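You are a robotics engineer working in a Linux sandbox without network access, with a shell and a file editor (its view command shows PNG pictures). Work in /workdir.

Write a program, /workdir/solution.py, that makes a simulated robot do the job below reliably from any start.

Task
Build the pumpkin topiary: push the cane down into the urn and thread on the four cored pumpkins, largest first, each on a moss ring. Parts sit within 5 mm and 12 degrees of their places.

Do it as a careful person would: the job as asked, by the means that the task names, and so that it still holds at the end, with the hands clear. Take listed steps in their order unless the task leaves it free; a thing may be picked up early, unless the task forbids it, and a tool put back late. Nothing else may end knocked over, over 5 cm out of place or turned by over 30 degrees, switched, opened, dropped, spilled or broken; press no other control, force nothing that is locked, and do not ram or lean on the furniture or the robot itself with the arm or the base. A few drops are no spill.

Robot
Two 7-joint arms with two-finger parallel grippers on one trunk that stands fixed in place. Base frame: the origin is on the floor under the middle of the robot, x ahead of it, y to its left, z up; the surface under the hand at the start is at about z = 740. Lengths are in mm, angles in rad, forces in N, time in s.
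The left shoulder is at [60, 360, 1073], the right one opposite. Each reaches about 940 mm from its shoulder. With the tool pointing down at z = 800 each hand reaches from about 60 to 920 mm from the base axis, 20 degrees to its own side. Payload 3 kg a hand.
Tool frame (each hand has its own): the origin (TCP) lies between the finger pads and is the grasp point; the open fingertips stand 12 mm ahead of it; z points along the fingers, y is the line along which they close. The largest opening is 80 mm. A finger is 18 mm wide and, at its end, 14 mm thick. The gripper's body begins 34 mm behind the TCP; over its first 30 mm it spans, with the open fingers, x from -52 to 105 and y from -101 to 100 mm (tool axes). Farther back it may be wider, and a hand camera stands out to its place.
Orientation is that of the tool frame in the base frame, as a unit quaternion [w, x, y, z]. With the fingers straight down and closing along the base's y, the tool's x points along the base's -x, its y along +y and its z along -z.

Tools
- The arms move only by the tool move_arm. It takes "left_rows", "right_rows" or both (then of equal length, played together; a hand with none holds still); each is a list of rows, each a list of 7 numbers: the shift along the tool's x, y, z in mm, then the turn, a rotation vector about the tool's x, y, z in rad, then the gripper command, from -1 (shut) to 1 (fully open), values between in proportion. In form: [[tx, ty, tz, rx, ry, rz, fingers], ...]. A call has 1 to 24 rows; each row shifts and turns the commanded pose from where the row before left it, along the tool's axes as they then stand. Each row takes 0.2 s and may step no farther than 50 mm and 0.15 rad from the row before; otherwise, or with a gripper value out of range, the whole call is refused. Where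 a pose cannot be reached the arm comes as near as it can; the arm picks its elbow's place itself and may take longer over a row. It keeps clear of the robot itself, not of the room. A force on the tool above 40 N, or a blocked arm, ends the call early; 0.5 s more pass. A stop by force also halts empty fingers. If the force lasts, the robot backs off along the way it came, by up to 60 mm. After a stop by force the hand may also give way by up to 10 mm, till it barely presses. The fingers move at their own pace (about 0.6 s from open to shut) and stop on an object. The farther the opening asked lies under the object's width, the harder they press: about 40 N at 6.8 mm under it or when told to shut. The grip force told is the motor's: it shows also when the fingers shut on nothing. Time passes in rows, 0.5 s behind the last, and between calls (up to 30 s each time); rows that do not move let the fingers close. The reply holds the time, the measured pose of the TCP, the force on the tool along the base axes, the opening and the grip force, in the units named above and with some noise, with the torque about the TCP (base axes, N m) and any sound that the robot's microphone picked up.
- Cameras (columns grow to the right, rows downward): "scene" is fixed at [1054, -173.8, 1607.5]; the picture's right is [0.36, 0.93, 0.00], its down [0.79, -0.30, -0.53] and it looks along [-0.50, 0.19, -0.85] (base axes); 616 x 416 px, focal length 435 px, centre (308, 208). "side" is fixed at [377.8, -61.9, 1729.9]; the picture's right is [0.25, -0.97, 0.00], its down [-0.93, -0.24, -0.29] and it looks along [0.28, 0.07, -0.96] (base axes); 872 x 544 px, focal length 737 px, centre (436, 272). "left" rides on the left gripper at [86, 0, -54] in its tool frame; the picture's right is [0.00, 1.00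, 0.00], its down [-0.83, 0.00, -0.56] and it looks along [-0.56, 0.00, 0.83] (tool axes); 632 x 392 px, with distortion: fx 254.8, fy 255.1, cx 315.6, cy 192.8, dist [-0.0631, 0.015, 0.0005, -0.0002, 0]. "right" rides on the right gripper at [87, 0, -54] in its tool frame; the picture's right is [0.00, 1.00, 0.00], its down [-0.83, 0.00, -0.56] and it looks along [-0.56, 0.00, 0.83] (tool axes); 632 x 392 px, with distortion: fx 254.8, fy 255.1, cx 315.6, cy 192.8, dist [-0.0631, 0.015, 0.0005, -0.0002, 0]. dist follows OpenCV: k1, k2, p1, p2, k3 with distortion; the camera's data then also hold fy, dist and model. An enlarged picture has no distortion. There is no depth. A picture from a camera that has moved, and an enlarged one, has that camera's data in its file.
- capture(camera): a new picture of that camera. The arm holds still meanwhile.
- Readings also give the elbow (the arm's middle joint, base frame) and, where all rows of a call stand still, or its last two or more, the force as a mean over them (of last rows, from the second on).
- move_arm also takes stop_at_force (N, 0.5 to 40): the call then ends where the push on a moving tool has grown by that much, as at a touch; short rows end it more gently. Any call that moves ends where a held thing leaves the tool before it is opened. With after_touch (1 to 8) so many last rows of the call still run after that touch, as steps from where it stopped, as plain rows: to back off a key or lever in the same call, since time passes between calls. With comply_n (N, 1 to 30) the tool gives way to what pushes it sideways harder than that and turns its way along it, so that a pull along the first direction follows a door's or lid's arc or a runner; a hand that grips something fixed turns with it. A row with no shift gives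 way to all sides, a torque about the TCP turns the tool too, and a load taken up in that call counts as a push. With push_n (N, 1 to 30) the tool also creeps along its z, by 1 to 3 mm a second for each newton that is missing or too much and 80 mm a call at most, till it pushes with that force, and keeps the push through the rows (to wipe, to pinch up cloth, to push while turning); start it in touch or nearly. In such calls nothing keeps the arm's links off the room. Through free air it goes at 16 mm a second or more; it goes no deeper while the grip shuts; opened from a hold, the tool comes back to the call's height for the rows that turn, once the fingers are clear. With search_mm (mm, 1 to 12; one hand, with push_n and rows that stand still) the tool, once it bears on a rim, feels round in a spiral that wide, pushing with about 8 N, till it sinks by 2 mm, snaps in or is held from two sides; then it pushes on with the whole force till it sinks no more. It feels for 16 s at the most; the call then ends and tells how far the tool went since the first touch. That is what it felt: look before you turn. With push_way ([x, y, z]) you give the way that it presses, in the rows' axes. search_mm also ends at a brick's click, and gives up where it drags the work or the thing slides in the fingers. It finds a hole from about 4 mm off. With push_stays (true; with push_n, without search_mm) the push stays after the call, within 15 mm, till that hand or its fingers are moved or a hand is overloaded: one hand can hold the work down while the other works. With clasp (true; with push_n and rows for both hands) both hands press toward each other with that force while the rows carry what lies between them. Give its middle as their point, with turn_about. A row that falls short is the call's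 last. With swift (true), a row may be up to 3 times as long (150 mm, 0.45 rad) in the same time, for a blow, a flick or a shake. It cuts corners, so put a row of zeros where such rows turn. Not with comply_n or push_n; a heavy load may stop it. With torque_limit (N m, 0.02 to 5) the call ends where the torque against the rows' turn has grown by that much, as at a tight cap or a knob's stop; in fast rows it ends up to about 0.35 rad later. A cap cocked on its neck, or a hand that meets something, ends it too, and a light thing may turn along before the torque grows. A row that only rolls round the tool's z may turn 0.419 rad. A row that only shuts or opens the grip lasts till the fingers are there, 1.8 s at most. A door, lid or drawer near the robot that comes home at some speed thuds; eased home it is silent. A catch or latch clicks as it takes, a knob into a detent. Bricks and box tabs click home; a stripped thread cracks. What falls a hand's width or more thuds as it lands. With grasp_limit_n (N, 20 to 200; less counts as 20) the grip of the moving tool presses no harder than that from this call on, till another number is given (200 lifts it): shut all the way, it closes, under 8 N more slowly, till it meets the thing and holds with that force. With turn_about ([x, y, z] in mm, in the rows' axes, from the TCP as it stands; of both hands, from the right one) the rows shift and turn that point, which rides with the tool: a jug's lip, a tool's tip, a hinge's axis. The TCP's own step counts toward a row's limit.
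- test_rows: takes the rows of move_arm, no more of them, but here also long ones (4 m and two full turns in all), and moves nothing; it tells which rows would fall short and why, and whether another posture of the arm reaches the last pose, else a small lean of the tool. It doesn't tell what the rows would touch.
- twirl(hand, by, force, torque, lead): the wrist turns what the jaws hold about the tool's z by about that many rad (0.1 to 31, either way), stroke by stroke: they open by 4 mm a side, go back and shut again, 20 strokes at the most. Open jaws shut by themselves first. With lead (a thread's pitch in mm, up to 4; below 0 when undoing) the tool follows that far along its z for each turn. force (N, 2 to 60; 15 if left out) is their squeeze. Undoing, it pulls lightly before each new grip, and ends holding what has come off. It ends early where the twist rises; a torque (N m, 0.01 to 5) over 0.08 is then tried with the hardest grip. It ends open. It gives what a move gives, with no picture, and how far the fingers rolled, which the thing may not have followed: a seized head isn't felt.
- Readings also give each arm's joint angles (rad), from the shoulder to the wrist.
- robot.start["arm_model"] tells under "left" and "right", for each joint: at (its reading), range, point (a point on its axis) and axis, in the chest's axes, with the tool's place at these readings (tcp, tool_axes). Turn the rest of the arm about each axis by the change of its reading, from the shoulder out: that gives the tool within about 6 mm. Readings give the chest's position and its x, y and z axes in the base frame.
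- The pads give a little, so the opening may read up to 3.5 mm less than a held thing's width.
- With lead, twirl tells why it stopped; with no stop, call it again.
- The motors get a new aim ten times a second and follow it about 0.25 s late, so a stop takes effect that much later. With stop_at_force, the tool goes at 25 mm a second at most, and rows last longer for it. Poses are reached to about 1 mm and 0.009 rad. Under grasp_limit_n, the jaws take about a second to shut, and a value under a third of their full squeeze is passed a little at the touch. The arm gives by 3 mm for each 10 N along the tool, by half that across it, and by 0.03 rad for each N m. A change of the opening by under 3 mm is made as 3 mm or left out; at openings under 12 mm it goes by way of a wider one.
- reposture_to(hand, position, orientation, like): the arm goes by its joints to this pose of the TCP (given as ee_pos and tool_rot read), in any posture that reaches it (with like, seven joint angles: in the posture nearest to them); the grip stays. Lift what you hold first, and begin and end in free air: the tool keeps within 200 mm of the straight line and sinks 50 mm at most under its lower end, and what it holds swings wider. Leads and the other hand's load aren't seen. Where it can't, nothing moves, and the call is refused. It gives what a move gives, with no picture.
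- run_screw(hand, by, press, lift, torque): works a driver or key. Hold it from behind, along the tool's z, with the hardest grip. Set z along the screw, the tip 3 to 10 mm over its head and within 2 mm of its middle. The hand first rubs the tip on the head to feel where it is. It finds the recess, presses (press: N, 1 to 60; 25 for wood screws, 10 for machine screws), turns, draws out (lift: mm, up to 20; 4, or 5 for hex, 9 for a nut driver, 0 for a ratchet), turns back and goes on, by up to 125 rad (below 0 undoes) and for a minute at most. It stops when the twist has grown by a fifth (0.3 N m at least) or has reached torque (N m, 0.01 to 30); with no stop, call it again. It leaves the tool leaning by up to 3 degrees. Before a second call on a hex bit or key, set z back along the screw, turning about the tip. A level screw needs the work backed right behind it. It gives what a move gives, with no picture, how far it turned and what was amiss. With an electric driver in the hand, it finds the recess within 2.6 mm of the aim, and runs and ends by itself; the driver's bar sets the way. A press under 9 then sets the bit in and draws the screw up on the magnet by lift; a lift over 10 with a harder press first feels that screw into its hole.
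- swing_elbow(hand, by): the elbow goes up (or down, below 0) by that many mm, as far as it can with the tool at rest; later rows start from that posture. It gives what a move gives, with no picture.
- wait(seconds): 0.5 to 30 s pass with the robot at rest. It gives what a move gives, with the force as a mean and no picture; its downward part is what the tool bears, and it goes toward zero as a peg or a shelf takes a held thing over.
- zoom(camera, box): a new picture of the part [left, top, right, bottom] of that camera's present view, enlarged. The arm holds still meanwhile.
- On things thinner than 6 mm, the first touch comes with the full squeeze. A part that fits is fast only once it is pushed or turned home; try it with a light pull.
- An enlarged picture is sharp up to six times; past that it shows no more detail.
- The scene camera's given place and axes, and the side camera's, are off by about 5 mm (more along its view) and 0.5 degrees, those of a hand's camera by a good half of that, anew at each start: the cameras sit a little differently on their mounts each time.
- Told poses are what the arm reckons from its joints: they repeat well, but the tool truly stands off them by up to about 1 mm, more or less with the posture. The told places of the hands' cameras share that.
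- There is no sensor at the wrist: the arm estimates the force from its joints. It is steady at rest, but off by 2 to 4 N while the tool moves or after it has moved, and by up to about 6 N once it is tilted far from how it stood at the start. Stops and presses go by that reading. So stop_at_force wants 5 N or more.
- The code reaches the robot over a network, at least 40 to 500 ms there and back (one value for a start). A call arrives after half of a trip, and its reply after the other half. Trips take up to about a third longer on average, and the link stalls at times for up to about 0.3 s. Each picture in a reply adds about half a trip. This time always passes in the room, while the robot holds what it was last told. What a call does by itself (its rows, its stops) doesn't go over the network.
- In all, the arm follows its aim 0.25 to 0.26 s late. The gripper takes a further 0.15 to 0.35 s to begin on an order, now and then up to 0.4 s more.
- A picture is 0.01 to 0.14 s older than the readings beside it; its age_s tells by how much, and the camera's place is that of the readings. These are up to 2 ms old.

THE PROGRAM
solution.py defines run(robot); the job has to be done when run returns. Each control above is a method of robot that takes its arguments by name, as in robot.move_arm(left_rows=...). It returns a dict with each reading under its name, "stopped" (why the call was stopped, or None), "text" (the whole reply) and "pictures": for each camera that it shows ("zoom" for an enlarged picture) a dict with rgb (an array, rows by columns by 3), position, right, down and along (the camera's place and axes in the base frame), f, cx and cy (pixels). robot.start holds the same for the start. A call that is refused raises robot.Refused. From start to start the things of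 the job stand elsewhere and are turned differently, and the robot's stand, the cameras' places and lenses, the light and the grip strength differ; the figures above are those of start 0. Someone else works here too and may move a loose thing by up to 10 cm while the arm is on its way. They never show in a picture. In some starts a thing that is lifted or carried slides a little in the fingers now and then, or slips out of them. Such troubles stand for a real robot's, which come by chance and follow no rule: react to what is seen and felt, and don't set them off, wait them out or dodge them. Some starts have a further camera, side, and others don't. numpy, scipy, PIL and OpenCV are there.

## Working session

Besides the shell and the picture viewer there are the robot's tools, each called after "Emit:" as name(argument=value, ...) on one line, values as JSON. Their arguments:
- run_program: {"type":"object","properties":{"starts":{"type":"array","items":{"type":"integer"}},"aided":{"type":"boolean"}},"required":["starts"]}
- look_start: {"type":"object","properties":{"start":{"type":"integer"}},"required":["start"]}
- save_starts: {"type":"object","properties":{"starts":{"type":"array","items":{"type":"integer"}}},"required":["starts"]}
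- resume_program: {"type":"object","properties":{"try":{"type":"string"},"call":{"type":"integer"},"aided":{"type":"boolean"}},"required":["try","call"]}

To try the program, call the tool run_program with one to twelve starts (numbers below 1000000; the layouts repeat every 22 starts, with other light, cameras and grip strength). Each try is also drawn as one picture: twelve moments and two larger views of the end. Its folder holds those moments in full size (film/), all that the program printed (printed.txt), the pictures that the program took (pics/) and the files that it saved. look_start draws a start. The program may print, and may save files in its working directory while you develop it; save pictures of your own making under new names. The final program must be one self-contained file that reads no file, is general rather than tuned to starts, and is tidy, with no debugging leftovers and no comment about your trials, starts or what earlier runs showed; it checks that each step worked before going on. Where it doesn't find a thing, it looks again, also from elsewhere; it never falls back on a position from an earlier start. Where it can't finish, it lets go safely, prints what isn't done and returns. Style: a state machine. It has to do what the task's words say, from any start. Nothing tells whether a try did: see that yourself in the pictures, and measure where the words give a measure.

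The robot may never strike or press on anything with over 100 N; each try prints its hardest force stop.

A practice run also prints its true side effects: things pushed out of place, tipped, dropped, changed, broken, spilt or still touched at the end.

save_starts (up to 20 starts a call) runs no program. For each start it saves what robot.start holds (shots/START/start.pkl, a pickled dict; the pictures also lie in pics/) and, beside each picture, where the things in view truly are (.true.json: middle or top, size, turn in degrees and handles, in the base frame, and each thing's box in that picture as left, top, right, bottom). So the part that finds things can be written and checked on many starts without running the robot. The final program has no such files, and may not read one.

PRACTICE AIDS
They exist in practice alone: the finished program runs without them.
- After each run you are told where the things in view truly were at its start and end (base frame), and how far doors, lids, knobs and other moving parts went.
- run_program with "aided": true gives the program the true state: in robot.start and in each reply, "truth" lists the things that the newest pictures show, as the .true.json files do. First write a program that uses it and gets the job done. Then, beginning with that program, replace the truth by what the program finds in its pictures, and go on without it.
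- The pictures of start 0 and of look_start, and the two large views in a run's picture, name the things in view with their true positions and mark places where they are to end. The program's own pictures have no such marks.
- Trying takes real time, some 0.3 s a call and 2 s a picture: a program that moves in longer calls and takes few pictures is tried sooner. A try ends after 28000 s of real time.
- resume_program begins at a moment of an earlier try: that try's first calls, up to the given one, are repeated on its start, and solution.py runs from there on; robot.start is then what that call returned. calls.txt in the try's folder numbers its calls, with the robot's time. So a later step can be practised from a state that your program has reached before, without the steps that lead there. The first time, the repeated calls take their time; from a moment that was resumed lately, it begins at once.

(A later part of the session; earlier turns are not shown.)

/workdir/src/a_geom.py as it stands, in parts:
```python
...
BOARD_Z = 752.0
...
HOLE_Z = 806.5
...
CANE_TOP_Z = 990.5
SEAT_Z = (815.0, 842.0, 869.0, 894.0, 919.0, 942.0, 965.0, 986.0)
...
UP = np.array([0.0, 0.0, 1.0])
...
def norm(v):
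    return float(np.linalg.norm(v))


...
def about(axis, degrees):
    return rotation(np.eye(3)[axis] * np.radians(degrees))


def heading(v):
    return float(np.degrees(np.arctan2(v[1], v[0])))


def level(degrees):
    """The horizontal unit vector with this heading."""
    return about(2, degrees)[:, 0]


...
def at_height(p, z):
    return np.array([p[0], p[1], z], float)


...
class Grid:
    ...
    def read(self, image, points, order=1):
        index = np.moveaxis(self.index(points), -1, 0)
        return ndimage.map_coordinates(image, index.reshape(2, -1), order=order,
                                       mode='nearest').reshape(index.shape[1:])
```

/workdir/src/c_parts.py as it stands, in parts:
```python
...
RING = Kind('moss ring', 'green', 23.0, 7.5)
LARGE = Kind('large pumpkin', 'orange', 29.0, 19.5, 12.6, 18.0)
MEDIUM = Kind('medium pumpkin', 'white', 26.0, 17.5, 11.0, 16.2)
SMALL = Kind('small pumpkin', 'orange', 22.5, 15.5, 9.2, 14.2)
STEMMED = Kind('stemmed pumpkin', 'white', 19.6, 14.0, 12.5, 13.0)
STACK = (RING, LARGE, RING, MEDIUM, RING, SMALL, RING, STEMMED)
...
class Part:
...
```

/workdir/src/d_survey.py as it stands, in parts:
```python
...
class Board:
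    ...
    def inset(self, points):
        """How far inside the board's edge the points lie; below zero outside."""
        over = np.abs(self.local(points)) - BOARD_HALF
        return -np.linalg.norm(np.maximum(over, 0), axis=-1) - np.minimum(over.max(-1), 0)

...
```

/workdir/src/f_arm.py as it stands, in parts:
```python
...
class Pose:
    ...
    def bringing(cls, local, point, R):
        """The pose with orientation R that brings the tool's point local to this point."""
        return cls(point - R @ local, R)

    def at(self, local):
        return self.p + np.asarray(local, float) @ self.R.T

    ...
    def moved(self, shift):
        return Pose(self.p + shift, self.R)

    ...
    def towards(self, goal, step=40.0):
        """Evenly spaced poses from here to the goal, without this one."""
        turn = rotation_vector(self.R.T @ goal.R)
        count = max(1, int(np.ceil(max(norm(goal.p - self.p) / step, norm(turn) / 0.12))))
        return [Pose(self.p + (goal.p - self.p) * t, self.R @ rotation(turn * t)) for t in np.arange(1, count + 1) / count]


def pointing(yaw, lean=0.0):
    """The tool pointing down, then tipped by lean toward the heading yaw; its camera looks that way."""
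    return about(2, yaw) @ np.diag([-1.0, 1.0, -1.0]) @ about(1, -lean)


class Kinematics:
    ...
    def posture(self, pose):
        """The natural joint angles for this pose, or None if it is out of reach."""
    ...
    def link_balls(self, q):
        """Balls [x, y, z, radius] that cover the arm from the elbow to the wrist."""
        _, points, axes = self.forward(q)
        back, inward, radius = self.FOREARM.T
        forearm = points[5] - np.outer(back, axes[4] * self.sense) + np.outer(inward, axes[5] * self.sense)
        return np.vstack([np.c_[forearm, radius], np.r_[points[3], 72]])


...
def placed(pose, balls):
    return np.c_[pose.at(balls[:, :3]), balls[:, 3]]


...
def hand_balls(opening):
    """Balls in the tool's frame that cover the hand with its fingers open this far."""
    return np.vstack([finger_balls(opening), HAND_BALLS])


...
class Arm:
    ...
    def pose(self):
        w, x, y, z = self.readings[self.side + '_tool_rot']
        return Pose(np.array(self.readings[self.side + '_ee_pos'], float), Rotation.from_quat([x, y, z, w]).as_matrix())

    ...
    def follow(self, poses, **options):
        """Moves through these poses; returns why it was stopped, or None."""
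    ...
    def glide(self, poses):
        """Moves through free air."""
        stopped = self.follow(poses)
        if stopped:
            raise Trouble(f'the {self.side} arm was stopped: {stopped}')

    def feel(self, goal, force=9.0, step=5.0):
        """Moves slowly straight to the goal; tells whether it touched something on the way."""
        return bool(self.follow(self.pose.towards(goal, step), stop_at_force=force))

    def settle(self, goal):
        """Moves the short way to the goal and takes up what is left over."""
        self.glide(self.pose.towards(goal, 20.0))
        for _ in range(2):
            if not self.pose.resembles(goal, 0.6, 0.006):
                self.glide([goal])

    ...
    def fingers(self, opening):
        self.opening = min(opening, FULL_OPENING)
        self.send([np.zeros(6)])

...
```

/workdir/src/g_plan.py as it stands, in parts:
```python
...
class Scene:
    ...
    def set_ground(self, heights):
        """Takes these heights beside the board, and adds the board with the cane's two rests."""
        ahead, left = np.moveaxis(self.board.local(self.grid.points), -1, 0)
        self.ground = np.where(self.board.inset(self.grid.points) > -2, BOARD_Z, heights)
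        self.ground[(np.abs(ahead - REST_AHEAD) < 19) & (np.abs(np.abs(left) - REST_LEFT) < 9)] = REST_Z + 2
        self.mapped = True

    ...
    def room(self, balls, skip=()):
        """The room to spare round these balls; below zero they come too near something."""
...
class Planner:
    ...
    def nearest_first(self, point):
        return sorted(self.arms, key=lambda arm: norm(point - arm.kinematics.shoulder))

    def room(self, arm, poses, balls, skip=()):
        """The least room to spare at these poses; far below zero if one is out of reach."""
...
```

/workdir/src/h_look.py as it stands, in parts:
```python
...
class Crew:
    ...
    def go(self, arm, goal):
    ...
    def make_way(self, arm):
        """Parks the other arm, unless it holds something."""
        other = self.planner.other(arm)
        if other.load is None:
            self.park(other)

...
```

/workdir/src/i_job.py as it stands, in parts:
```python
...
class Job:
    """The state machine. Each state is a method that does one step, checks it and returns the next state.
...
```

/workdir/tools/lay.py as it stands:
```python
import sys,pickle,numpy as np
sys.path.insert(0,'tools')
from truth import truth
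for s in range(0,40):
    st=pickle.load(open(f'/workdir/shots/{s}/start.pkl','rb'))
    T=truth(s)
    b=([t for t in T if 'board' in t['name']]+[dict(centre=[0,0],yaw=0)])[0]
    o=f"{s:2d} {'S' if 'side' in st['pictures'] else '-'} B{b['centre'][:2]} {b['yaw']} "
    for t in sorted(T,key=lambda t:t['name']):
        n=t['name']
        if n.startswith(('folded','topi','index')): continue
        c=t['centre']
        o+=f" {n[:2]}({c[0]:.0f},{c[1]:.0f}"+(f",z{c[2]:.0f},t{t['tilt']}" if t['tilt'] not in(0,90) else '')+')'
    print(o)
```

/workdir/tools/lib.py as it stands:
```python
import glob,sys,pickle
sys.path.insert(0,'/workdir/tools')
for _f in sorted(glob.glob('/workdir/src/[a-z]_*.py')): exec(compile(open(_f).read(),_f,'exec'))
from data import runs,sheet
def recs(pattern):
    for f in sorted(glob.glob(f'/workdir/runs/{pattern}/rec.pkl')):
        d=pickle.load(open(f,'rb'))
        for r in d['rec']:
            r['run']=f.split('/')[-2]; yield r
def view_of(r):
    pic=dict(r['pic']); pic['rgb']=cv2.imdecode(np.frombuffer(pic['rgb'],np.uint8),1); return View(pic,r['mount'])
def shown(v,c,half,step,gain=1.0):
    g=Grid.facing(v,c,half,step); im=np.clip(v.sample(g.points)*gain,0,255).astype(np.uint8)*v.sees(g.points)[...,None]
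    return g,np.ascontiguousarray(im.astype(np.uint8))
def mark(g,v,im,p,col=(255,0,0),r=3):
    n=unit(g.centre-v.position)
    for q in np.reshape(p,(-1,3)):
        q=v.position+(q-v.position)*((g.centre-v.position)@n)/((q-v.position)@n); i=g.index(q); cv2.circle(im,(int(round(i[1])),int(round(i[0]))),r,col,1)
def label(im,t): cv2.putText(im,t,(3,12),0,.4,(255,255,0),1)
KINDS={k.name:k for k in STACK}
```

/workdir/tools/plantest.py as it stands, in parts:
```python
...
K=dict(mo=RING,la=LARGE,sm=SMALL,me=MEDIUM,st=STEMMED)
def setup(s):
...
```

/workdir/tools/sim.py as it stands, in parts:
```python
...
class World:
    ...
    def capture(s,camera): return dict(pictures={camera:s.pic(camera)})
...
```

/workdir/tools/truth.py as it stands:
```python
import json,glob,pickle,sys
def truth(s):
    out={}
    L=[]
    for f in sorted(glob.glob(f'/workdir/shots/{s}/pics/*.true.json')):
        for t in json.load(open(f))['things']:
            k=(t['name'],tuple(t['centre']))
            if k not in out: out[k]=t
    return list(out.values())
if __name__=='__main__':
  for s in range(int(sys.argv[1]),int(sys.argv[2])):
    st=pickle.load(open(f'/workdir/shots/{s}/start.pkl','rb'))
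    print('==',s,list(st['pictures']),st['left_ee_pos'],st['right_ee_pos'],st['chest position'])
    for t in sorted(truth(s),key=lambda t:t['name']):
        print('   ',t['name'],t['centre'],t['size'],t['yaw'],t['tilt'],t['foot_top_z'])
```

```bash
cd /workdir; python3 tools/lay.py | head -30; cat > tools/deep.py <<'E'
"""best clearance of a grasp / a fingertip contact for a part at each cell behind the urn"""
import sys; _a=sys.argv[1:]; sys.argv=['x']; __name__='d'
exec(open('/workdir/tools/plantest.py').read())
l,k,n=_a; S,P,arms=setup(int(l)); kind=K[k]; S.lying=None; S.standing=True; S.stacked=int(n); S.parts=[]
def posts(skip=()):
    p=[[*S.hole[:2],48,812,0],[*S.hole[:2],5,CANE_TOP_Z,0]]+[[*S.hole[:2],kk.radius+1,z+kk.half,0] for kk,z in zip(STACK[:S.stacked],SEAT_Z)]
    return np.array(p)
S.posts=posts
rng=np.random.default_rng(0)
def score(arm,c,x,mode):
    yaw,lean,roll=x[:3]
    R=pointing(yaw,lean)@about(0,roll)
    if mode=='grasp':
        lim=5 if kind is RING else 15
        if abs(roll)>lim or abs(lean)>65: return -200
        hb=GB; pose=Pose.bringing(np.array([np.clip(-2*R[2,0],-1,1)*4,0,8.]),c,R)
    else:
        hb=CB; tip=Pose(np.zeros(3),R).at(CB[:60,:3]); low=tip[tip[:,2].argmin()]
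        if mode=='top': pose=Pose(c+(kind.half+2)*UP-low,R)
        else: pose=Pose(c+(kind.radius+4)*level(mode)+(0 if kind is RING else 2)*UP-low,R)
    r=min(S.room(placed(pose,hb[60:])),S.room(placed(pose,hb[:60]))+10)
    if r<-25: return r-50
    q=arm.kinematics.posture(pose)
    if q is None: return -60-max(0,norm(pose.at([0,0,-207])-arm.kinematics.shoulder)-815)/10
    return min(r,S.room(arm.kinematics.link_balls(q))-4)
GB=hand_balls(2*kind.radius+9); CB=hand_balls(0)
def best(c,mode):
    res=[]
    for arm in arms:
        X=np.c_[rng.uniform(-180,180,260),rng.uniform(-65,65,260),rng.uniform(-1,1,260)*(4 if mode=='grasp' else 35)]
        sc=np.array([score(arm,c,x,mode) for x in X])
        for i in np.argsort(-sc)[:2]:
            x,s=X[i],sc[i]
            for it in range(50):
                y=x+rng.normal(0,1,3)*(10 if it<25 else 4); t=score(arm,c,y,mode)
                if t>s: x,s=y,t
            res.append((s,arm.side[0],x))
    return max(res,key=lambda r:r[0])
print('hole',S.hole,'board',S.board.centre)
for mode in('grasp','top'):
  print(mode)
  for dx in (145,120,95,75):
    s=''
    for dy in (75,50,25,0,-25,-50):
        c=at_height(S.hole+[dx,dy,0],BOARD_Z+kind.half); b=best(c,mode); s+='%4d%s[%4d%4d%4d] '%(b[0],b[1],*b[2])
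    print(s,flush=True)
E
export OMP_NUM_THREADS=1; time (python3 tools/deep.py 7 mo 4 > /tmp/a.txt & python3 tools/deep.py 5 me 3 > /tmp/b.txt; wait); cat /tmp/a.txt /tmp/b.txt
```

```text
 0 S B[711.0, -12.0] -88.0  ga(611,-15) ir(697,-27) la(841,-226) me(557,167,z764,t44) mo(758,181) mo(740,-209) mo(593,-240) mo(718,-140) sm(830,-25) st(823,-100)
 1 S B[756.0, -59.0] -91.0  ga(656,-57) ir(806,-103) la(804,-292) me(690,219,z762,t32) mo(635,134) mo(711,106) mo(894,-285,z757,t35) mo(639,-233) sm(778,138) st(831,-191)
 2 S B[715.0, -60.0] -90.0  ga(615,-60) ir(741,-70) la(667,-183) me(564,131,z762,t34) mo(671,127) mo(685,65) mo(602,-305) mo(757,36) sm(596,213,z761,t47) st(830,8)
 3 S B[712.0, 102.0] -90.0  ga(612,102) ir(782,183) la(580,-130) me(564,304,z763,t42) mo(821,311) mo(783,45) mo(856,-136,z756,t29) mo(814,-59) sm(731,347) st(669,47)
 4 S B[708.0, -58.0] -88.0  ga(608,-62) ir(748,-56) la(844,-285) me(805,95) mo(614,186) mo(630,91) mo(575,-236,z758,t39) mo(661,-81) sm(707,172) st(810,-153)
 5 S B[715.0, 40.0] -90.0  ga(615,40) ir(694,15) la(828,-185) me(730,202) mo(570,218,z755,t28) mo(737,285) mo(695,-85) mo(655,-158) sm(828,281) st(822,184)
 6 S B[715.0, 40.0] -90.0  ga(615,40) ir(755,40) la(732,-163) me(785,155) mo(711,272) mo(674,151) mo(771,-46) mo(856,-201,z757,t38) sm(782,242) st(561,-135,z761,t39)
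 7 S B[715.0, -48.0] -91.0  ga(615,-46) ir(702,-61) la(764,-282) me(575,215,z763,t36) mo(687,43) mo(574,19,z757,t32) mo(811,4) mo(805,-145) sm(731,124) st(837,77)
 8 S B[715.0, 90.0] -90.0  ga(615,90) ir(782,68) la(743,-125) me(561,344,z761,t27) mo(670,182) mo(744,-28) mo(573,123,z756,t32) mo(568,53,z755,t25) sm(795,268) st(777,188)
 9 S B[715.0, 90.0] -90.0  ga(615,90) ir(710,88) la(806,-124) me(565,249,z763,t36) mo(725,330) mo(637,349) mo(804,156) mo(623,-119) sm(817,53) st(711,-78)
10 S B[699.0, 91.0] -91.0  ga(599,94) ir(739,90) la(732,-105) me(851,257,z763,t41) mo(743,194) mo(749,294) mo(582,-79) mo(724,-4) sm(576,283) st(818,-108)
11 S B[715.0, 90.0] -90.0  ga(615,90) ir(729,96) la(690,-140) me(822,242) mo(672,223) mo(590,273) mo(572,38,z756,t32) mo(861,-117,z755,t27) sm(749,336) st(725,-28)
12 S B[714.0, -19.0] -91.0  ga(614,-18) ir(754,-19) la(723,-227) me(823,93) mo(682,82) mo(831,192) mo(595,174) mo(611,-232) sm(755,236) st(823,-115)
13 S B[715.0, -60.0] -90.0  ga(615,-60) ir(792,-134) la(769,-286) me(836,174) mo(590,208,z756,t30) mo(681,-158) mo(611,-262) mo(670,-265) sm(671,-5) st(782,35)
14 S B[707.0, 112.0] -91.0  ga(607,113) ir(747,111) la(853,-90,z766,t37) me(778,209) mo(797,359) mo(652,281) mo(601,-37) mo(593,-101) sm(579,305) st(732,21)
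15 S B[708.0, 104.0] -86.0  ga(608,98) ir(748,107) la(871,-77,z765,t32) me(774,3) mo(585,274) mo(644,217) mo(751,205) mo(764,-126) sm(774,323) st(642,-114)
16 S B[0, 0] 0  ga(612,87) ir(712,-19) la(854,-126) me(749,253) mo(577,289) mo(663,164) mo(820,8) mo(692,-144) sm(812,349) st(600,-77)
17 S B[695.0, 161.0] -88.0  ga(595,157) ir(735,162) la(811,-59) me(732,390) mo(576,310) mo(754,46) mo(679,35) mo(650,113) sm(809,399) st(613,-66)
18 S B[715.0, -60.0] -90.0  ga(615,-60) ir(761,-152) la(717,-44) me(782,118) mo(765,212,z755,t25) mo(670,-133) mo(861,-259,z755,t27) mo(575,-228,z757,t37) sm(669,260,z756,t180) st(702,35)
19 S B[695.0, -48.0] -92.0  ga(596,-44) ir(735,-50) la(747,-250) me(661,-168) mo(798,199) mo(571,127) mo(579,-198) mo(615,-275) sm(726,184) st(644,-80)
20 S B[712.0, -60.0] -89.0  ga(612,-62) ir(691,-92) la(757,-292) me(722,48) mo(774,184) mo(568,93,z757,t35) mo(593,-249) mo(793,-56) sm(645,217,z758,t28) st(799,60)
21 S B[713.0, -52.0] -88.0  ga(613,-55) ir(791,-65) la(759,-225) me(817,64) mo(733,192) mo(573,182) mo(691,33) mo(639,-259) sm(831,195) st(659,-111)
22 S B[0, 0] 0  ga(611,-15) ir(697,-27) la(841,-226) me(557,167,z764,t44) mo(758,181) mo(740,-209) mo(593,-240) mo(718,-140) sm(830,-25) st(823,-100)
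23 S B[756.0, -59.0] -91.0  ga(656,-57) ir(806,-103) la(804,-292) me(690,219,z762,t32) mo(635,134) mo(711,106) mo(894,-285,z757,t35) mo(639,-233) sm(778,138) st(831,-191)
24 S B[715.0, -60.0] -90.0  ga(615,-60) ir(741,-70) la(667,-183) me(564,131,z762,t34) mo(671,127) mo(685,65) mo(602,-305) mo(757,36) sm(596,213,z761,t47) st(830,8)
25 S B[0, 0] 0  ga(612,102) ir(782,183) la(580,-130) me(564,304,z763,t42) mo(821,311) mo(783,45) mo(856,-136,z756,t29) mo(814,-59) sm(731,347) st(669,47)
26 S B[708.0, -58.0] -88.0  ga(608,-62) ir(748,-56) la(844,-285) me(805,95) mo(614,186) mo(630,91) mo(575,-236,z758,t39) mo(661,-81) sm(707,172) st(810,-153)
27 S B[715.0, 40.0] -90.0  ga(615,40) ir(694,15) la(828,-185) me(730,202) mo(570,218,z755,t28) mo(737,285) mo(695,-85) mo(655,-158) sm(828,281) st(822,184)
28 S B[715.0, 40.0] -90.0  ga(615,40) ir(755,40) la(732,-163) me(785,155) mo(711,272) mo(674,151) mo(771,-46) mo(856,-201,z757,t38) sm(782,242) st(561,-135,z761,t39)
29 S B[715.0, -48.0] -91.0  ga(615,-46) ir(702,-61) la(764,-282) me(575,215,z763,t36) mo(687,43) mo(574,19,z757,t32) mo(811,4) mo(805,-145) sm(731,124) st(837,77)
hole [702. -61. 806.] board [715. -48. 752.]
grasp
   9l[ -47  28   0]    2l[ 113 -49   2]   -7l[ 158 -38  -3]  -12r[-104 -58  -3]   -6r[-109 -38  -2]    6r[-119 -40   4] 
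  10l[ 107 -36   0]    8l[  97 -44   0]   -9l[ -23  27   0]  -12l[ -30  30   1]    3r[ -85 -49  -4]   11r[ -91 -42   3] 
  10l[  96 -33   0]   10l[  90 -44   0]   -5l[  96 -56  -2]  -10r[ 112  32   4]    6r[ -74 -46  -3]   10r[ 112  27   0] 
  10l[-106  14   0]   10l[  83 -32   0]    0l[  91 -52  -4]   -4r[ -65 -48  -4]    7r[ -63 -36  -2]   10r[ -63 -36   0] 
top
  23l[ 125 -42 -16]   11l[-104  30 -27]    2l[-164 -38 -31]    7r[ -60 -39 -29]   20r[  29  25 -30]   23r[  20  16 -27] 
  23l[ 118 -41 -16]   16l[-124  21 -25]   10l[ -21  25  28]    2l[ -20  31  33]   23r[ 120  34  18]   23r[ -60 -32 -16] 
  23l[ -98  24 -18]   23l[  76 -41   9]   14l[-130  25 -26]   10r[ -42 -40 -27]   23r[ -56 -40 -16]   23r[ -75 -40  -9] 
  23l[-131  18 -11]   23l[  99 -41 -14]   14l[  60 -48  19]    1r[ 104  36  -6]   18r[ -64 -45  -6]   23r[ 141  32  15] 
hole [694.  15. 806.] board [715.  40. 752.]
grasp
  25l[ -55  22  10]    8l[ -90  33 -14]    4l[  80 -40  14]   -6r[-172 -44  13]    5r[-112 -53   9]   19r[-106 -44   4] 
  20l[  94 -34   0]   14l[  92 -38   0]   12l[  67 -44  14]    0r[  29  30  -4]    8r[-163 -27   4]   20r[ -87 -40   0] 
  20l[  96 -33   0]   20l[  80 -32   0]   12l[  73 -37   0]   -3r[  33  18  -3]   12r[ 114  30   7]   20r[ -78 -33   0] 
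  20l[  66 -32   0]   20l[  67 -41   0]    9l[  57 -35   5]   -4r[  24  12  -8]    6r[ 119  33   7]   20r[ -71 -35   0] 
top
  43l[ 134 -39 -25]   42l[  65 -33  19]   31l[ -21  30  34]   16l[  44 -28  36]   26r[ -58 -35 -30]   35r[  28  26 -27] 
  43l[-102  26  -5]   43l[  60 -32  18]   33l[-133  31 -26]   14r[  21  30 -38]   27r[ 129  39  29]   41r[ -54 -28 -20] 
  43l[-136  24 -20]   43l[  63 -40   9]   32l[  47 -41  22]   13r[ 167  14  39]   31r[ -44 -41 -26]   43r[ -60 -36 -12] 
  43l[ -76  26  22]   40l[  51 -45  13]   30l[  50 -48  16]   15l[ -27   8  39]   26r[ 130  35  14]   37r[ 142  30  16] 
real	0m51.309s
user	1m30.524s
sys	0m0.351s
```

```bash
cd /workdir; cat tools/aid.py tools/build.py; cat runs/020_start5/log.txt | cut -c1-230 | grep -n -A28 "left the tool" | tail -64; python3 - <<'E'
import json
print(json.dumps(json.load(open('/workdir/shots/12/pics/000_scene.true.json')))[:900])
E
```

```text
def _see_tip(self, arm):
    tip = _old_tip(self, arm); c = _truth(self.robot.last, 'garden')
    true = at_height(self.scene.hole + (np.array(c[0][1]) - self.scene.hole) * 1.5, CANE_TOP_Z) if c else None
    log('   tip', tip, 'true', true)
    return tip if tip is not None and norm(tip - true) < 4 else true
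_old_tip = Job.see_tip; Job.see_tip = _see_tip
"""build.py [extra files]: src/* (+ extra dev files) -> solution.py"""
import glob,sys
text=''.join(open(f).read().rstrip('\n')+'\n\n\n' for f in sorted(glob.glob('/workdir/src/[a-z]_*.py'))+sys.argv[1:])
open('/workdir/solution.py','w').write(text.rstrip('\n')+'\n')
1312:   call 4301 left stopped in row 3 (left hand): the held thing left the tool; the commanded pose is now the  [] [640.8, 183.8, 865.2] [1.6, 0.2, -1.3]
1313:4300 take_stock TROUBLE the left arm was stopped: stopped in row 3 (left hand): the held thing left the tool; the commanded pose is now the measured one []
1314-4301 recover t=5375 cpu=0.0 
1315-4301 take_stock t=5385 cpu=9.9 (([('mo', ([879.4,  66.9, 757.3]), True), ('st', ([657.4, 190.4, 767. ]), False)], None), ['0.75@2.0', '0.68@0.8'])
1316-4318 choose t=5385 cpu=0.0 
1317-4318 examine t=5402 cpu=0.8 ('st', ([657.4, 190.4, 767. ]), '->', 'st', ([658.5, 190.2, 766. ]), 0, True)
1318-4323 choose t=5402 cpu=0.7 
1319-4323 plan_move t=5402 cpu=0.8 
1320-4323 approach_part t=5407 cpu=0.1 ((('st', ([658.6, 190.7, 766. ])), 'left', 'lean', 0, 'held', ([-0.,  0.,  2.]), 'yaw', -16), ['0.53@0.5'])
1321-4326 pick t=5418 cpu=0.1 (38.2, ([-0.1, -0. ,  2. ]), ([ -0.3,  -0.2, -57.3]), 'foot', ([657.9, 190.4, 831.7]))
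1322-4336 set_down t=5425 cpu=0.2 
1323-4342 choose t=5425 cpu=0.0 
1324-4342 examine t=5429 cpu=0.7 ('st', ([656.8, 185.9, 766. ]), '->', 'st', ([656.5, 186.3, 766. ]), 0, True)
1325-4346 choose t=5429 cpu=0.7 
1326-4346 plan_move t=5429 cpu=0.8 
1327-4346 approach_part t=5434 cpu=0.1 ((('st', ([656.7, 186.7, 766. ])), 'left', 'lean', 0, 'held', ([-0.,  0.,  2.]), 'yaw', -16), ['0.50@0.5'])
1328-4349 pick t=5445 cpu=0.1 (38.2, ([-0.1,  0. ,  2. ]), ([ -0.2,   0.1, -57.3]), 'foot', ([657. , 186.6, 832.6]))
1329-4359 set_down t=5452 cpu=0.3 
1330-4366 choose t=5452 cpu=0.0 
1331-4366 examine t=5457 cpu=0.8 ('st', ([657.1, 186.7, 766. ]), '->', 'st', ([656.6, 187.5, 766. ]), 0, True)
1332-4370 choose t=5457 cpu=0.7 
1333-4370 plan_move t=5457 cpu=0.8 
1334-4370 approach_part t=5462 cpu=0.1 ((('st', ([657.1, 187.8, 766. ])), 'left', 'lean', 0, 'held', ([-0.,  0.,  2.]), 'yaw', -16), ['0.50@0.7'])
1335-4373 pick t=5472 cpu=0.1 (38.2, ([-0.2, -0. ,  1.6]), ([  0.1,  -0. , -57.3]), 'foot', ([657.3, 187.7, 832.7]))
1336-4383 set_down t=5480 cpu=0.2 
1337-4390 choose t=5480 cpu=0.0 
1338-4390 examine t=5484 cpu=0.7 ('st', ([657. , 185.9, 766. ]), '->', 'st', ([657.6, 186. , 766. ]), 0, True)
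1339-4394 choose t=5484 cpu=0.6 
1340-4394 plan_move t=5484 cpu=0.7 
1341-4394 approach_part t=5489 cpu=0.1 ((('st', ([657.8, 186.5, 766. ])), 'left', 'lean', 0, 'held', ([-0.,  0.,  2.]), 'yaw', -16), ['0.55@0.5'])
--
1505:   call 4917 left stopped in row 4 (left hand): the held thing left the tool; the commanded pose is now the  [] [656.0, 186.3, 848.2] [2.0, 1.0, -4.1]
1506-4907 pick TROUBLE the left hand lost what it held []
1507-4917 recover t=6119 cpu=0.0 
1508-4917 take_stock t=6130 cpu=10.7 (([('mo', ([879.4,  66.9, 757.3]), True), ('sm', ([696.8,  13.4, 767. ]), False), ('st', ([652.6, 173. , 767. ]), False), ('me', ([ 662.8, -373.4,  767. ]), False)], None), ['0.73@2.2', '0.73@1.9'])
1509-4934 choose t=6130 cpu=0.0 
1510-4934 examine t=6143 cpu=0.4 ('sm', ([696.8,  13.4, 767. ]), '->', 'me', ([ 662.8, -373.4,  767. ]), 0, False)
1511-4935 choose t=6143 cpu=0.0 
1512-4935 examine t=6148 cpu=0.9 ('st', ([652.6, 173. , 767. ]), '->', 'st', ([652.3, 173.3, 766. ]), 0, True)
1513-4939 choose t=6148 cpu=0.0 
1514-4939 examine t=6173 cpu=1.7 ('me', ([ 662.8, -373.4,  767. ]), '->', 'st', ([652.3, 173.3, 766. ]), 0, True)
1515-4951 choose t=6173 cpu=0.9 
1516-4951 plan_move t=6173 cpu=1.0 
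1517-4951 approach_part t=6181 cpu=0.2 ((('st', ([653.2, 173.6, 766. ])), 'left', 'lean', 0, 'held', ([-0.,  0.,  2.]), 'yaw', -17), ['0.53@1.1'])
1518-4954 pick t=6192 cpu=0.1 (37.8, ([-0.3,  0. ,  2.2]), ([ -0. ,  -0.2, -57.3]), 'foot', ([653.6, 173.1, 831.3]))
1519-4964 set_down t=6199 cpu=0.2 
1520-4971 choose t=6199 cpu=0.0 
1521-4971 examine t=6204 cpu=0.8 ('st', ([656.9, 164.4, 766. ]), '->', 'st', ([656.3, 164.2, 766. ]), 0, True)
1522-4975 choose t=6204 cpu=0.7 
1523-4975 plan_move t=6204 cpu=0.8 
1524-4975 approach_part t=6209 cpu=0.1 ((('st', ([656.5, 164.7, 766. ])), 'left', 'lean', 0, 'held', ([-0.,  0.,  2.]), 'yaw', -18), ['0.54@0.5'])
1525-4978 pick t=6220 cpu=0.1 (37.8, ([-0.9,  0. ,  2.1]), ([ -0. ,  -0.2, -57.3]), 'foot', ([657.1, 165.3, 831.8]))
1526-4988 set_down t=6228 cpu=0.3 
1527-4995 choose t=6228 cpu=0.0 
1528-4995 examine t=6233 cpu=1.0 ('st', ([656.5, 164.4, 766. ]), '->', 'st', ([656.3, 164.4, 766. ]), 0, True)
1529-4999 choose t=6233 cpu=0.9 
1530-4999 plan_move t=6233 cpu=1.1 
1531-4999 approach_part t=6239 cpu=0.1 ((('st', ([656.4, 164.9, 766. ])), 'left', 'lean', 0, 'held', ([-0.,  0.,  2.]), 'yaw', -18), ['0.51@0.5'])
1532-5002 pick t=6248 cpu=0.1 (37.8, ([0.6, 0. , 1.5]), ([ -0. ,  -0.1, -57.3]), 'foot', ([655.8, 165.7, 832.8]))
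1533-5010 set_down t=6255 cpu=0.4 
--
2053:   call 6654 left stopped in row 1 (left hand): the held thing left the tool; the commanded pose is now the  [] [657.5, 165.4, 826.3] [3.5, -0.2, -1.1]
2054-6652 set_down TROUBLE the left hand lost what it held []
2055-6654 give_up t=8278 cpu=0.1 
{"time_s": 0.0, "things": [{"name": "iron urn", "centre": [754.0, -19.0, 782.0], "size": [96.0, 96.0, 60.0], "yaw": -91.0, "tilt": 0, "foot_top_z": [752.0, 812.0], "box": [229, 206, 281, 260]}, {"name": "moss ring", "centre": [682.0, 82.0, 759.0], "size": [46.0, 44.0, 15.0], "yaw": -99.0, "tilt": 0, "foot_top_z": [752.0, 767.0], "box": [280, 274, 306, 297]}, {"name": "large cored pumpkin", "centre": [723.0, -227.0, 771.0], "size": [60.0, 60.0, 39.0], "yaw": 74.0, "tilt": 0, "foot_top_z": [752.0, 791.0], "box": [264, 155, 291, 180]}, {"name": "moss ring", "centre": [831.0, 192.0, 759.0], "size": [46.0, 44.0, 15.0], "yaw": 101.0, "tilt": 0, "foot_top_z": [752.0, 767.0], "box": [185, 328, 215, 356]}, {"name": "medium cored pumpkin", "centre": [823.0, 93.0, 769.0], "size": [53.0, 53.0, 35.0], "yaw": -151.0, "tilt": 0, "foot_top_z": [752.0, 787.0], "box": [197, 273, 227, 303]}, {"name": "moss
```

```bash
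cd /workdir; grep -n "879" runs/020_start5/log.txt | head -3 | cut -c1-300; n=$(grep -n "879" runs/020_start5/log.txt | head -1 | cut -d: -f1); sed -n "$((n-14)),$((n+36))p" runs/020_start5/log.txt | cut -c1-260; ls runs/020_start5 runs/020_start7
```

```text
26:138 check_cane t=221 cpu=0.8 ((([696.9,  12.6, 991.2]), [('iron u', [694.0, 15.0, 782.0], 0), ('stemme', [822.0, 184.0, 771.0], 0), ('garden', [695.0, 14.0, 879.0], 179)]), ['0.81@3.2', '0.85@3.2', 'loc[696.9  12.6 991.2]'])
33:172 check_stack t=264 cpu=0.2 (('', [('iron u', [694.0, 15.0, 782.0], 0), ('moss r', [570.0, 218.0, 755.0], 28), ('moss r', [737.0, 285.0, 759.0], 0), ('moss r', [693.0, 14.0, 815.0], 0), ('moss r', [655.0, -158.0, 759.0], 0), ('garden', [694.0, 15.0, 879.0], 180)]), ['0.79@1.0'])
51:250 check_stack t=391 cpu=0.2 (('', [('iron u', [694.0, 15.0, 782.0], 0), ('large ', [695.0, 15.0, 842.0], 0), ('garden', [696.0, 15.0, 879.0], 179)]), ['0.81@2.1'])
92 examine t=122 cpu=0.5 ('la', ([ 832.5, -186.5,  767. ]), '->', 'la', ([ 828.3, -185.3,  771.5]), 0, True)
96 choose t=122 cpu=0.0 
96 examine t=132 cpu=0.6 ('sm', ([827.6, 281.7, 767. ]), '->', 'sm', ([828. , 282. , 767.5]), 0, True)
101 choose t=132 cpu=0.0 
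101 examine t=137 cpu=0.5 ('st', ([821.1, 185.2, 767. ]), '->', 'st', ([822.7, 185. , 766. ]), 0, True)
105 choose t=137 cpu=0.0 
105 examine t=144 cpu=0.6 ('me', ([724.2, 207.1, 767. ]), '->', 'me', ([730.2, 203. , 769.5]), 0, True)
109 choose t=144 cpu=1.2 
109 plan_cane t=150 cpu=0.5 [[615.8 -69.9 768. ] [615.2 151.4 768. ]]
113 approach_cane t=158 cpu=0.1 (None, 'left', 'lean', -90, 'held', ([-18.,   0.,   5.]), 'yaw', -90)
116 pick t=168 cpu=0.0 (6.7, ([-17.9,   0. ,   4.9]), ([57.3, -0.4, -0.1]), 'foot', ([601.8, -69.6, 846.3]))
125 aim_cane t=192 cpu=0.6 (6.7, ([-16.8,   0.6,   6. ]), ([57.3,  0.1,  0. ]), 'foot', ([694.4,  14.2, 820. ]))
   call 136 left stopped in row 11 (left hand): the force on the tool changed by as much as was asked; the  [] [693.4, 19.5, 897.4] [0.1, 1.1, -0.2]
134 insert_cane t=200 cpu=0.0 [0.1, 1.2, -0.6]
138 check_cane t=221 cpu=0.8 ((([696.9,  12.6, 991.2]), [('iron u', [694.0, 15.0, 782.0], 0), ('stemme', [822.0, 184.0, 771.0], 0), ('garden', [695.0, 14.0, 879.0], 179)]), ['0.81@3.2', '0.85@3.2', 'loc[696.9  12.6 991.2]'])
147 advance t=221 cpu=0.0 
147 choose t=221 cpu=0.1 
147 approach_part t=230 cpu=0.1 ((('mo', ([695.3, -85.4, 759.5])), 'right', 'lean', -45, 'held', ([-5.,  0.,  8.]), 'yaw', -82), ['0.87@0.0'])
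151 pick t=240 cpu=0.1 (44.8, ([-5. , -0. ,  7.9]), ([ 40.5,  -0. , -40.5]), 'foot', ([ 701.9, -134.2,  811.4]))
161 aim_part t=246 cpu=0.3 ((44.2, ([-3.9,  1. ,  9. ]), ([ 40.5,  -0. , -40.5]), 'foot', ([ 696.7,   13.2, 1005.4])), ['0.95@3.4', 'pat0.95@0.0', '0.70@1.8'])
168 thread t=257 cpu=0.0 
172 check_stack t=264 cpu=0.2 (('', [('iron u', [694.0, 15.0, 782.0], 0), ('moss r', [570.0, 218.0, 755.0], 28), ('moss r', [737.0, 285.0, 759.0], 0), ('moss r', [693.0, 14.0, 815.0], 0), ('moss r', [655.0, -158.0, 759.0], 0), ('garden', [694.0, 15.0, 879.0], 
175 advance t=264 cpu=0.0 
175 choose t=264 cpu=0.1 
175 approach_part t=275 cpu=0.2 ((('la', ([ 827.9, -185.7,  771.5])), 'right', 'lean', -45, 'held', ([-0.,  0.,  2.]), 'yaw', -137), ['0.89@0.5'])
180 pick t=284 cpu=0.1 (57.6, ([ 0.7, -0. ,  2. ]), ([ 40.4,   0.1, -40.7]), 'foot', ([ 791.8, -219.4,  812. ]))
   call 189 right stopped in row 8 (right hand): the held thing left the tool; the commanded pose is now the ['heard: thud'] [749.4, -122.1, 962.9] [-1.6, -1.7, 1.2]
188 aim_part TROUBLE the right hand lost what it held []
189 recover t=287 cpu=0.0 
189 take_stock t=306 cpu=7.2 (([('mo', ([737. , 285.9, 759.5]), True), ('mo', ([ 655.2, -158.1,  759.5]), True), ('mo', ([570.1, 218.7, 755. ]), True), ('sm', ([828. , 282. , 767.5]), True), ('st', ([822.7, 185. , 766. ]), True), ('me', ([730.2, 203. , 769.5])
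208 choose t=306 cpu=0.0 
208 examine t=318 cpu=0.4 ('la', ([ 752.5, -137. ,  767. ]), '->', 'la', ([ 750.1, -135.5,  771.5]), 0, True)
212 choose t=318 cpu=0.0 
212 examine t=343 cpu=1.2 ('me', ([ 665.2, -380.2,  767. ]), '->', 'la', ([ 750.1, -135.5,  771.5]), 0, True)
225 choose t=343 cpu=0.2 
225 approach_part t=355 cpu=0.4 ((('la', ([ 750.1, -135.5,  771.5])), 'right', 'lean', -45, 'held', ([-0.,  0.,  2.]), 'yaw', -132), ['0.89@0.0'])
230 pick t=366 cpu=0.1 (58.7, ([-0.3,  0. ,  2.5]), ([ 40.4,   0.2, -40.7]), 'foot', ([ 717.4, -172.3,  810.6]))
240 aim_part t=373 cpu=0.4 ((58.9, ([0.8, 0.5, 3.6]), ([ 40.4,   0.2, -40.7]), 'foot', ([ 694.1,   15.1, 1005.8])), ['0.94@0.2', 'pat0.89@0.6', '0.78@1.6'])
246 thread t=383 cpu=0.0 
250 check_stack t=391 cpu=0.2 (('', [('iron u', [694.0, 15.0, 782.0], 0), ('large ', [695.0, 15.0, 842.0], 0), ('garden', [696.0, 15.0, 879.0], 179)]), ['0.81@2.1'])
253 advance t=391 cpu=0.0 
253 choose t=391 cpu=0.1 
253 approach_part t=402 cpu=0.2 ((('mo', ([ 655.1, -158.6,  759.5])), 'right', 'lean', -45, 'held', ([-5.,  0.,  8.]), 'yaw', -101), ['0.86@0.5'])
258 pick t=411 cpu=0.1 (43.8, ([-5.2, -0. ,  7.7]), ([ 40.5,  -0.1, -40.5]), 'foot', ([ 644.1, -207.9,  811.1]))
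266 aim_part t=416 cpu=0.3 ((43.8, ([-3.4,  0. ,  9.5]), ([ 40.5,  -0.1, -40.5]), 'foot', ([ 697.5,   16.2, 1005.7])), ['0.94@3.4', 'pat0.94@0.6', '0.78@2.5'])
271 thread t=426 cpu=0.0 
275 check_stack t=433 cpu=0.2 (('', [('iron u', [694.0, 15.0, 782.0], 0), ('moss r', [570.0, 218.0, 755.0], 28), ('moss r', [737.0, 285.0, 759.0], 0), ('moss r', [694.0, 14.0, 815.0], 0), ('moss r', [695.0, 14.0, 869.0], 0), ('garden', [696.0, 15.0, 879.0], 17
278 advance t=433 cpu=0.0 
278 choose t=433 cpu=0.1 
278 approach_part t=444 cpu=0.6 ((('me', ([728.8, 203.3, 769.5])), 'left', 'lean', -45, 'held', ([-0.,  0.,  2.]), 'yaw', -148), ['0.52@1.4'])
284 pick t=453 cpu=0.1 (51.5, ([-0.1, -0. ,  1.4]), ([ 40.6,   0. , -40.4]), 'foot', ([686. , 177.8, 811.7]))
runs/020_start5:
calls.txt
film
film.png
log.txt
printed.txt
rec.pkl
solution.py

runs/020_start7:
calls.txt
film
film.png
log.txt
printed.txt
solution.py
```

```bash
cd /workdir; n=$(grep -n "879\.4" runs/020_start5/log.txt | head -1 | cut -d: -f1); sed -n "$((n-12)),$((n+40))p" runs/020_start5/log.txt | grep -v choose | cut -c1-240; grep -n -m12 -B8 -A3 "no longer" runs/020_start7/log.txt | head -40 | cut -c1-200
```

```text
365 pick t=601 cpu=0.1 (43.4, ([3.9, 0. , 7.3]), ([  0. ,   0.4, -57.3]), 'foot', ([540.1, 219.1, 820.1]))
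375 set_down t=611 cpu=0.2 
382 examine t=616 cpu=0.2 ('mo', ([637.4, 228.2, 759.5]), '->', 'mo', ([638.4, 228.3, 759.5]), 0, True)
386 approach_part t=623 cpu=0.1 ((('mo', ([637.7, 228.1, 759.5])), 'left', 'lean', -45, 'held', ([-5.,  0.,  8.]), 'yaw', -118), ['0.84@0.7'])
389 pick t=632 cpu=0.1 (43.8, ([-5.7, -0. ,  8. ]), ([ 40.3,  -0. , -40.7]), 'foot', ([614. , 183.1, 811. ]))
   call 398 left stopped in row 24 (left hand): the held thing left the tool; the commanded pose is now the ['heard: thud'] [660.4, 140.0, 1011.2] [0.8, -0.3, 0.3]
397 aim_part TROUBLE the left hand lost what it held []
398 recover t=637 cpu=0.0 
398 take_stock t=649 cpu=5.9 (([('st', ([822.7, 185. , 766. ]), True), ('mo', ([877.9,  68. , 758. ]), False), ('me', ([633.8, 495.1, 767. ]), False)], None), ['0.73@1.5', '0.73@2.2'])
416 examine t=678 cpu=0.7 ('mo', ([877.9,  68. , 758. ]), '->', 'mo', ([879.4,  66.9, 757.3]), 40, False)
425 examine t=702 cpu=1.2 ('me', ([633.8, 495.1, 767. ]), '->', 'mo', ([879.4,  66.9, 757.3]), 40, False)
436 plan_move t=702 cpu=0.6 
436 approach_part t=708 cpu=0.1 ((('st', ([822.7, 185. , 766. ])), 'left', 'lean', 0, 'held', ([-0.,  0.,  2.]), 'yaw', -13), ['0.69@0.0'])
439 pick t=719 cpu=0.1 (38.2, ([ 0.4, -0. ,  2. ]), ([ -0.1,   0.4, -57.3]), 'foot', ([821.9, 185.1, 831.6]))
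449 set_down t=727 cpu=0.2 
455 examine t=731 cpu=0.5 ('st', ([752.3, 186. , 766. ]), '->', 'st', ([751.9, 185.7, 766. ]), 0, True)
459 plan_move t=731 cpu=0.6 
459 approach_part t=736 cpu=0.1 ((('st', ([751.9, 185.7, 766. ])), 'left', 'lean', 0, 'held', ([-0.,  0.,  2.]), 'yaw', -14), ['0.57@0.0'])
462 pick t=746 cpu=0.1 (38.1, ([0.2, 0. , 2. ]), ([  0.3,   0.2, -57.3]), 'foot', ([750.9, 185.9, 832.2]))
472 set_down t=754 cpu=0.2 
479 examine t=758 cpu=0.6 ('st', ([751.8, 185.3, 766. ]), '->', 'st', ([751.8, 184.9, 766. ]), 0, True)
483 plan_move t=758 cpu=0.8 
483 approach_part t=763 cpu=0.1 ((('st', ([751.9, 185.4, 766. ])), 'left', 'lean', 0, 'held', ([-0.,  0.,  2.]), 'yaw', -14), ['0.61@0.5'])
486 pick t=774 cpu=0.1 (38.1, ([ 0.6, -0. ,  1.4]), ([  0.3,  -0. , -57.3]), 'foot', ([750.9, 185.7, 832.9]))
496 set_down t=782 cpu=0.2 
503 examine t=786 cpu=0.6 ('st', ([751.8, 185.5, 766. ]), '->', 'st', ([751.8, 185.4, 766. ]), 0, True)
507 plan_move t=786 cpu=0.8 
507 approach_part t=791 cpu=0.1 ((('st', ([751.9, 185.9, 766. ])), 'left', 'lean', 0, 'held', ([-0.,  0.,  2.]), 'yaw', -14), ['0.62@0.5'])
510 pick t=800 cpu=0.1 (38.1, ([-0.2,  0. ,  1.7]), ([  0.4,   0.1, -57.3]), 'foot', ([752.4, 185.5, 832.2]))
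519 set_down t=808 cpu=0.2 
526 examine t=812 cpu=0.6 ('st', ([752.1, 185.9, 766. ]), '->', 'st', ([752.4, 185.4, 766. ]), 0, True)
530 plan_move t=812 cpu=0.8 
530 approach_part t=818 cpu=0.1 ((('st', ([752.4, 185.4, 766. ])), 'left', 'lean', 0, 'held', ([-0.,  0.,  2.]), 'yaw', -14), ['0.59@0.0'])
533 pick t=829 cpu=0.1 (38.1, ([0.5, 0. , 2.2]), ([ -0.5,   0.1, -57.3]), 'foot', ([751.9, 186.1, 831.1]))
543 set_down t=835 cpu=0.1 
548 examine t=839 cpu=0.6 ('st', ([752.1, 186.3, 766. ]), '->', 'st', ([752.1, 185.9, 766. ]), 0, True)
552 plan_move t=839 cpu=0.8 
552 approach_part t=844 cpu=0.1 ((('st', ([752.3, 186.9, 766. ])), 'left', 'lean', 0, 'held', ([-0.,  0.,  2.]), 'yaw', -14), ['0.61@1.0'])
34-179 choose t=326 cpu=0.1 
35-179 approach_part t=337 cpu=0.1 ((('la', ([ 764.2, -280.9,  771.5])), 'right', 'lean', -45, 'held', ([-0.,  0.,  2.]), 'yaw', -144), ['0.87@0.0'])
36-183 pick t=348 cpu=0.1 (57.6, ([ 1.2, -0. ,  2.1]), ([ 40.8,   0.3, -40.2]), 'foot', ([ 725.8, -310. ,  812.1]))
37-191 aim_part t=356 cpu=0.4 ((57.6, ([ 1.9, -0. ,  2.8]), ([ 40.8,   0.3, -40.2]), 'foot', ([ 702.1,  -60.2, 1005.6])), ['0.92@0.2', 'pat0.86@0.6', '0.83@1.0'])
38-197 thread t=368 cpu=0.0 
39-201 check_stack t=373 cpu=0.1 (('', [('iron u', [702.0, -61.0, 782.0], 0), ('large ', [702.0, -62.0, 842.0], 0), ('garden', [702.0, -61.0, 879.0], 0)]), ['0.76@1.5'])
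40-203 advance t=373 cpu=0.0 
41-203 choose t=373 cpu=0.2 
42:203 approach_part TROUBLE the moss ring is no longer where it was ['0.13@11.9']
43-208 recover t=385 cpu=0.0 
44-208 take_stock t=408 cpu=7.3 (([('mo', ([810.6,   5.3, 759.5]), True), ('mo', ([ 805.2, -144.4,  759.5]), False), ('mo', ([574.2,  20.4, 755.9]), True), ('sm', ([730. , 125.5, 767.5]), True), ('me'
45-227 choose t=408 cpu=0.0 
```

```bash
cd /workdir; cat > tools/exp_drag.py <<'E'
np.set_printoptions(precision=0, suppress=True, linewidth=200)
def run(robot):
    job = Job(robot); S = job.scene; T = robot.start['truth']; K = dict(mo=RING, la=LARGE, sm=SMALL, me=MEDIUM, st=STEMMED)
    b = [t for t in T if 'board' in t['name']][0]; S.board = Board(at_height(b['centre'], BOARD_Z), b['yaw'] + 90)
    S.set_ground(np.full(S.grid.shape, 745.)); S.hole = at_height([t for t in T if 'urn' in t['name']][0]['centre'], HOLE_Z)
    S.parts = [Part(K[t['name'][:2]], at_height(t['centre'], BOARD_Z + K[t['name'][:2]].half), UP, True) for t in T if t['name'][:2] in K]
    corners = np.array([[x, y, 12.] for x in (-9, 9) for y in (-14, 14)])
    offset = float(np.random.default_rng(0).choice([0.0]))
    for arm in job.arms: arm.fingers(0)
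    for kind, ix, way in ((LARGE, 0, 1), (STEMMED, 0, -1), (MEDIUM, 0, -1), (RING, 0, 1), (SMALL, 0, -1)):
        part = [p for p in S.parts if p.kind is kind][ix]
        for offset in (0.0, 0.6, 0.0):
            best = None
            for arm in job.planner.nearest_first(part.centre)[:1]:
                for h in range(0, 360, 30):
                    d = level(h); end = part.centre + 55 * d
                    if S.board.inset(end) < 35: continue
                    free = min(S.room(np.r_[part.centre + t * d + 12 * UP, kind.radius][None] + [0, 0, 20, 0], [part]) for t in (20, 40, 55))
                    for roll in (-25, 25):
                      for lean in (-38, 38):
                        R0 = pointing(0, lean) @ about(0, roll); R = about(2, h - heading(-R0[:, 2])) @ R0
                        tip = corners[(corners @ R[2]).argmin()]
                        pose = Pose.bringing(tip, part.centre + kind.half * UP - offset * kind.radius * d, R)
                        room = job.planner.room(arm, [pose, pose.moved(55 * d), pose.moved(60 * UP)], hand_balls(0), [part])
                        others = [p for p in S.parts if p is not part]
                        clear = min([norm((end - p.centre)[:2]) - p.kind.radius - kind.radius for p in others] + [norm((end - S.hole)[:2]) - 48 - kind.radius])
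                        if room > 0 and (best is None or clear > best[0]): best = (clear, arm, pose, d, lean, roll)
            if best is None: print(kind.name, 'no pose'); continue
            _, arm, pose, d, lean, roll = best
            try:
                job.crew.make_way(arm); job.crew.go(arm, pose.moved(60 * UP)); arm.settle(pose.moved(16 * UP))
                f0 = np.array(arm.readings[arm.side + '_contact_force'])
                t = arm.feel(pose.moved(-12 * UP), force=7.0, step=2.5); at = arm.pose; f1 = np.array(arm.readings[arm.side + '_contact_force'])
                st = arm.follow(at.towards(at.moved(55 * d - 0.7 * UP), 6.0)); f2 = np.array(arm.readings[arm.side + '_contact_force'])
                arm.glide([arm.pose.moved(20 * UP), arm.pose.moved(70 * UP)])
                tr = robot.capture(camera='scene')['truth']; want = part.centre + 55 * d
                n = min((x for x in tr if x['name'][:2] == kind.name[:2]), key=lambda x: norm(x['centre'] - want))
                mv = np.array(n['centre']) - part.centre
                print(kind.name[:2], offset, lean, roll, 'touch', t, round((at.p - pose.p)[2], 1), f1 - f0, f2 - f0, st and st[:40], 'moved %.0f side %.0f' % (mv @ d, mv @ np.cross(UP, d)), 'tilt', n['tilt'])
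                part.centre = at_height(n['centre'], part.centre[2])
            except Trouble as e:
                print(kind.name, e)
E
python3 tools/build.py tools/exp_drag.py
```

```text
(no output)
```

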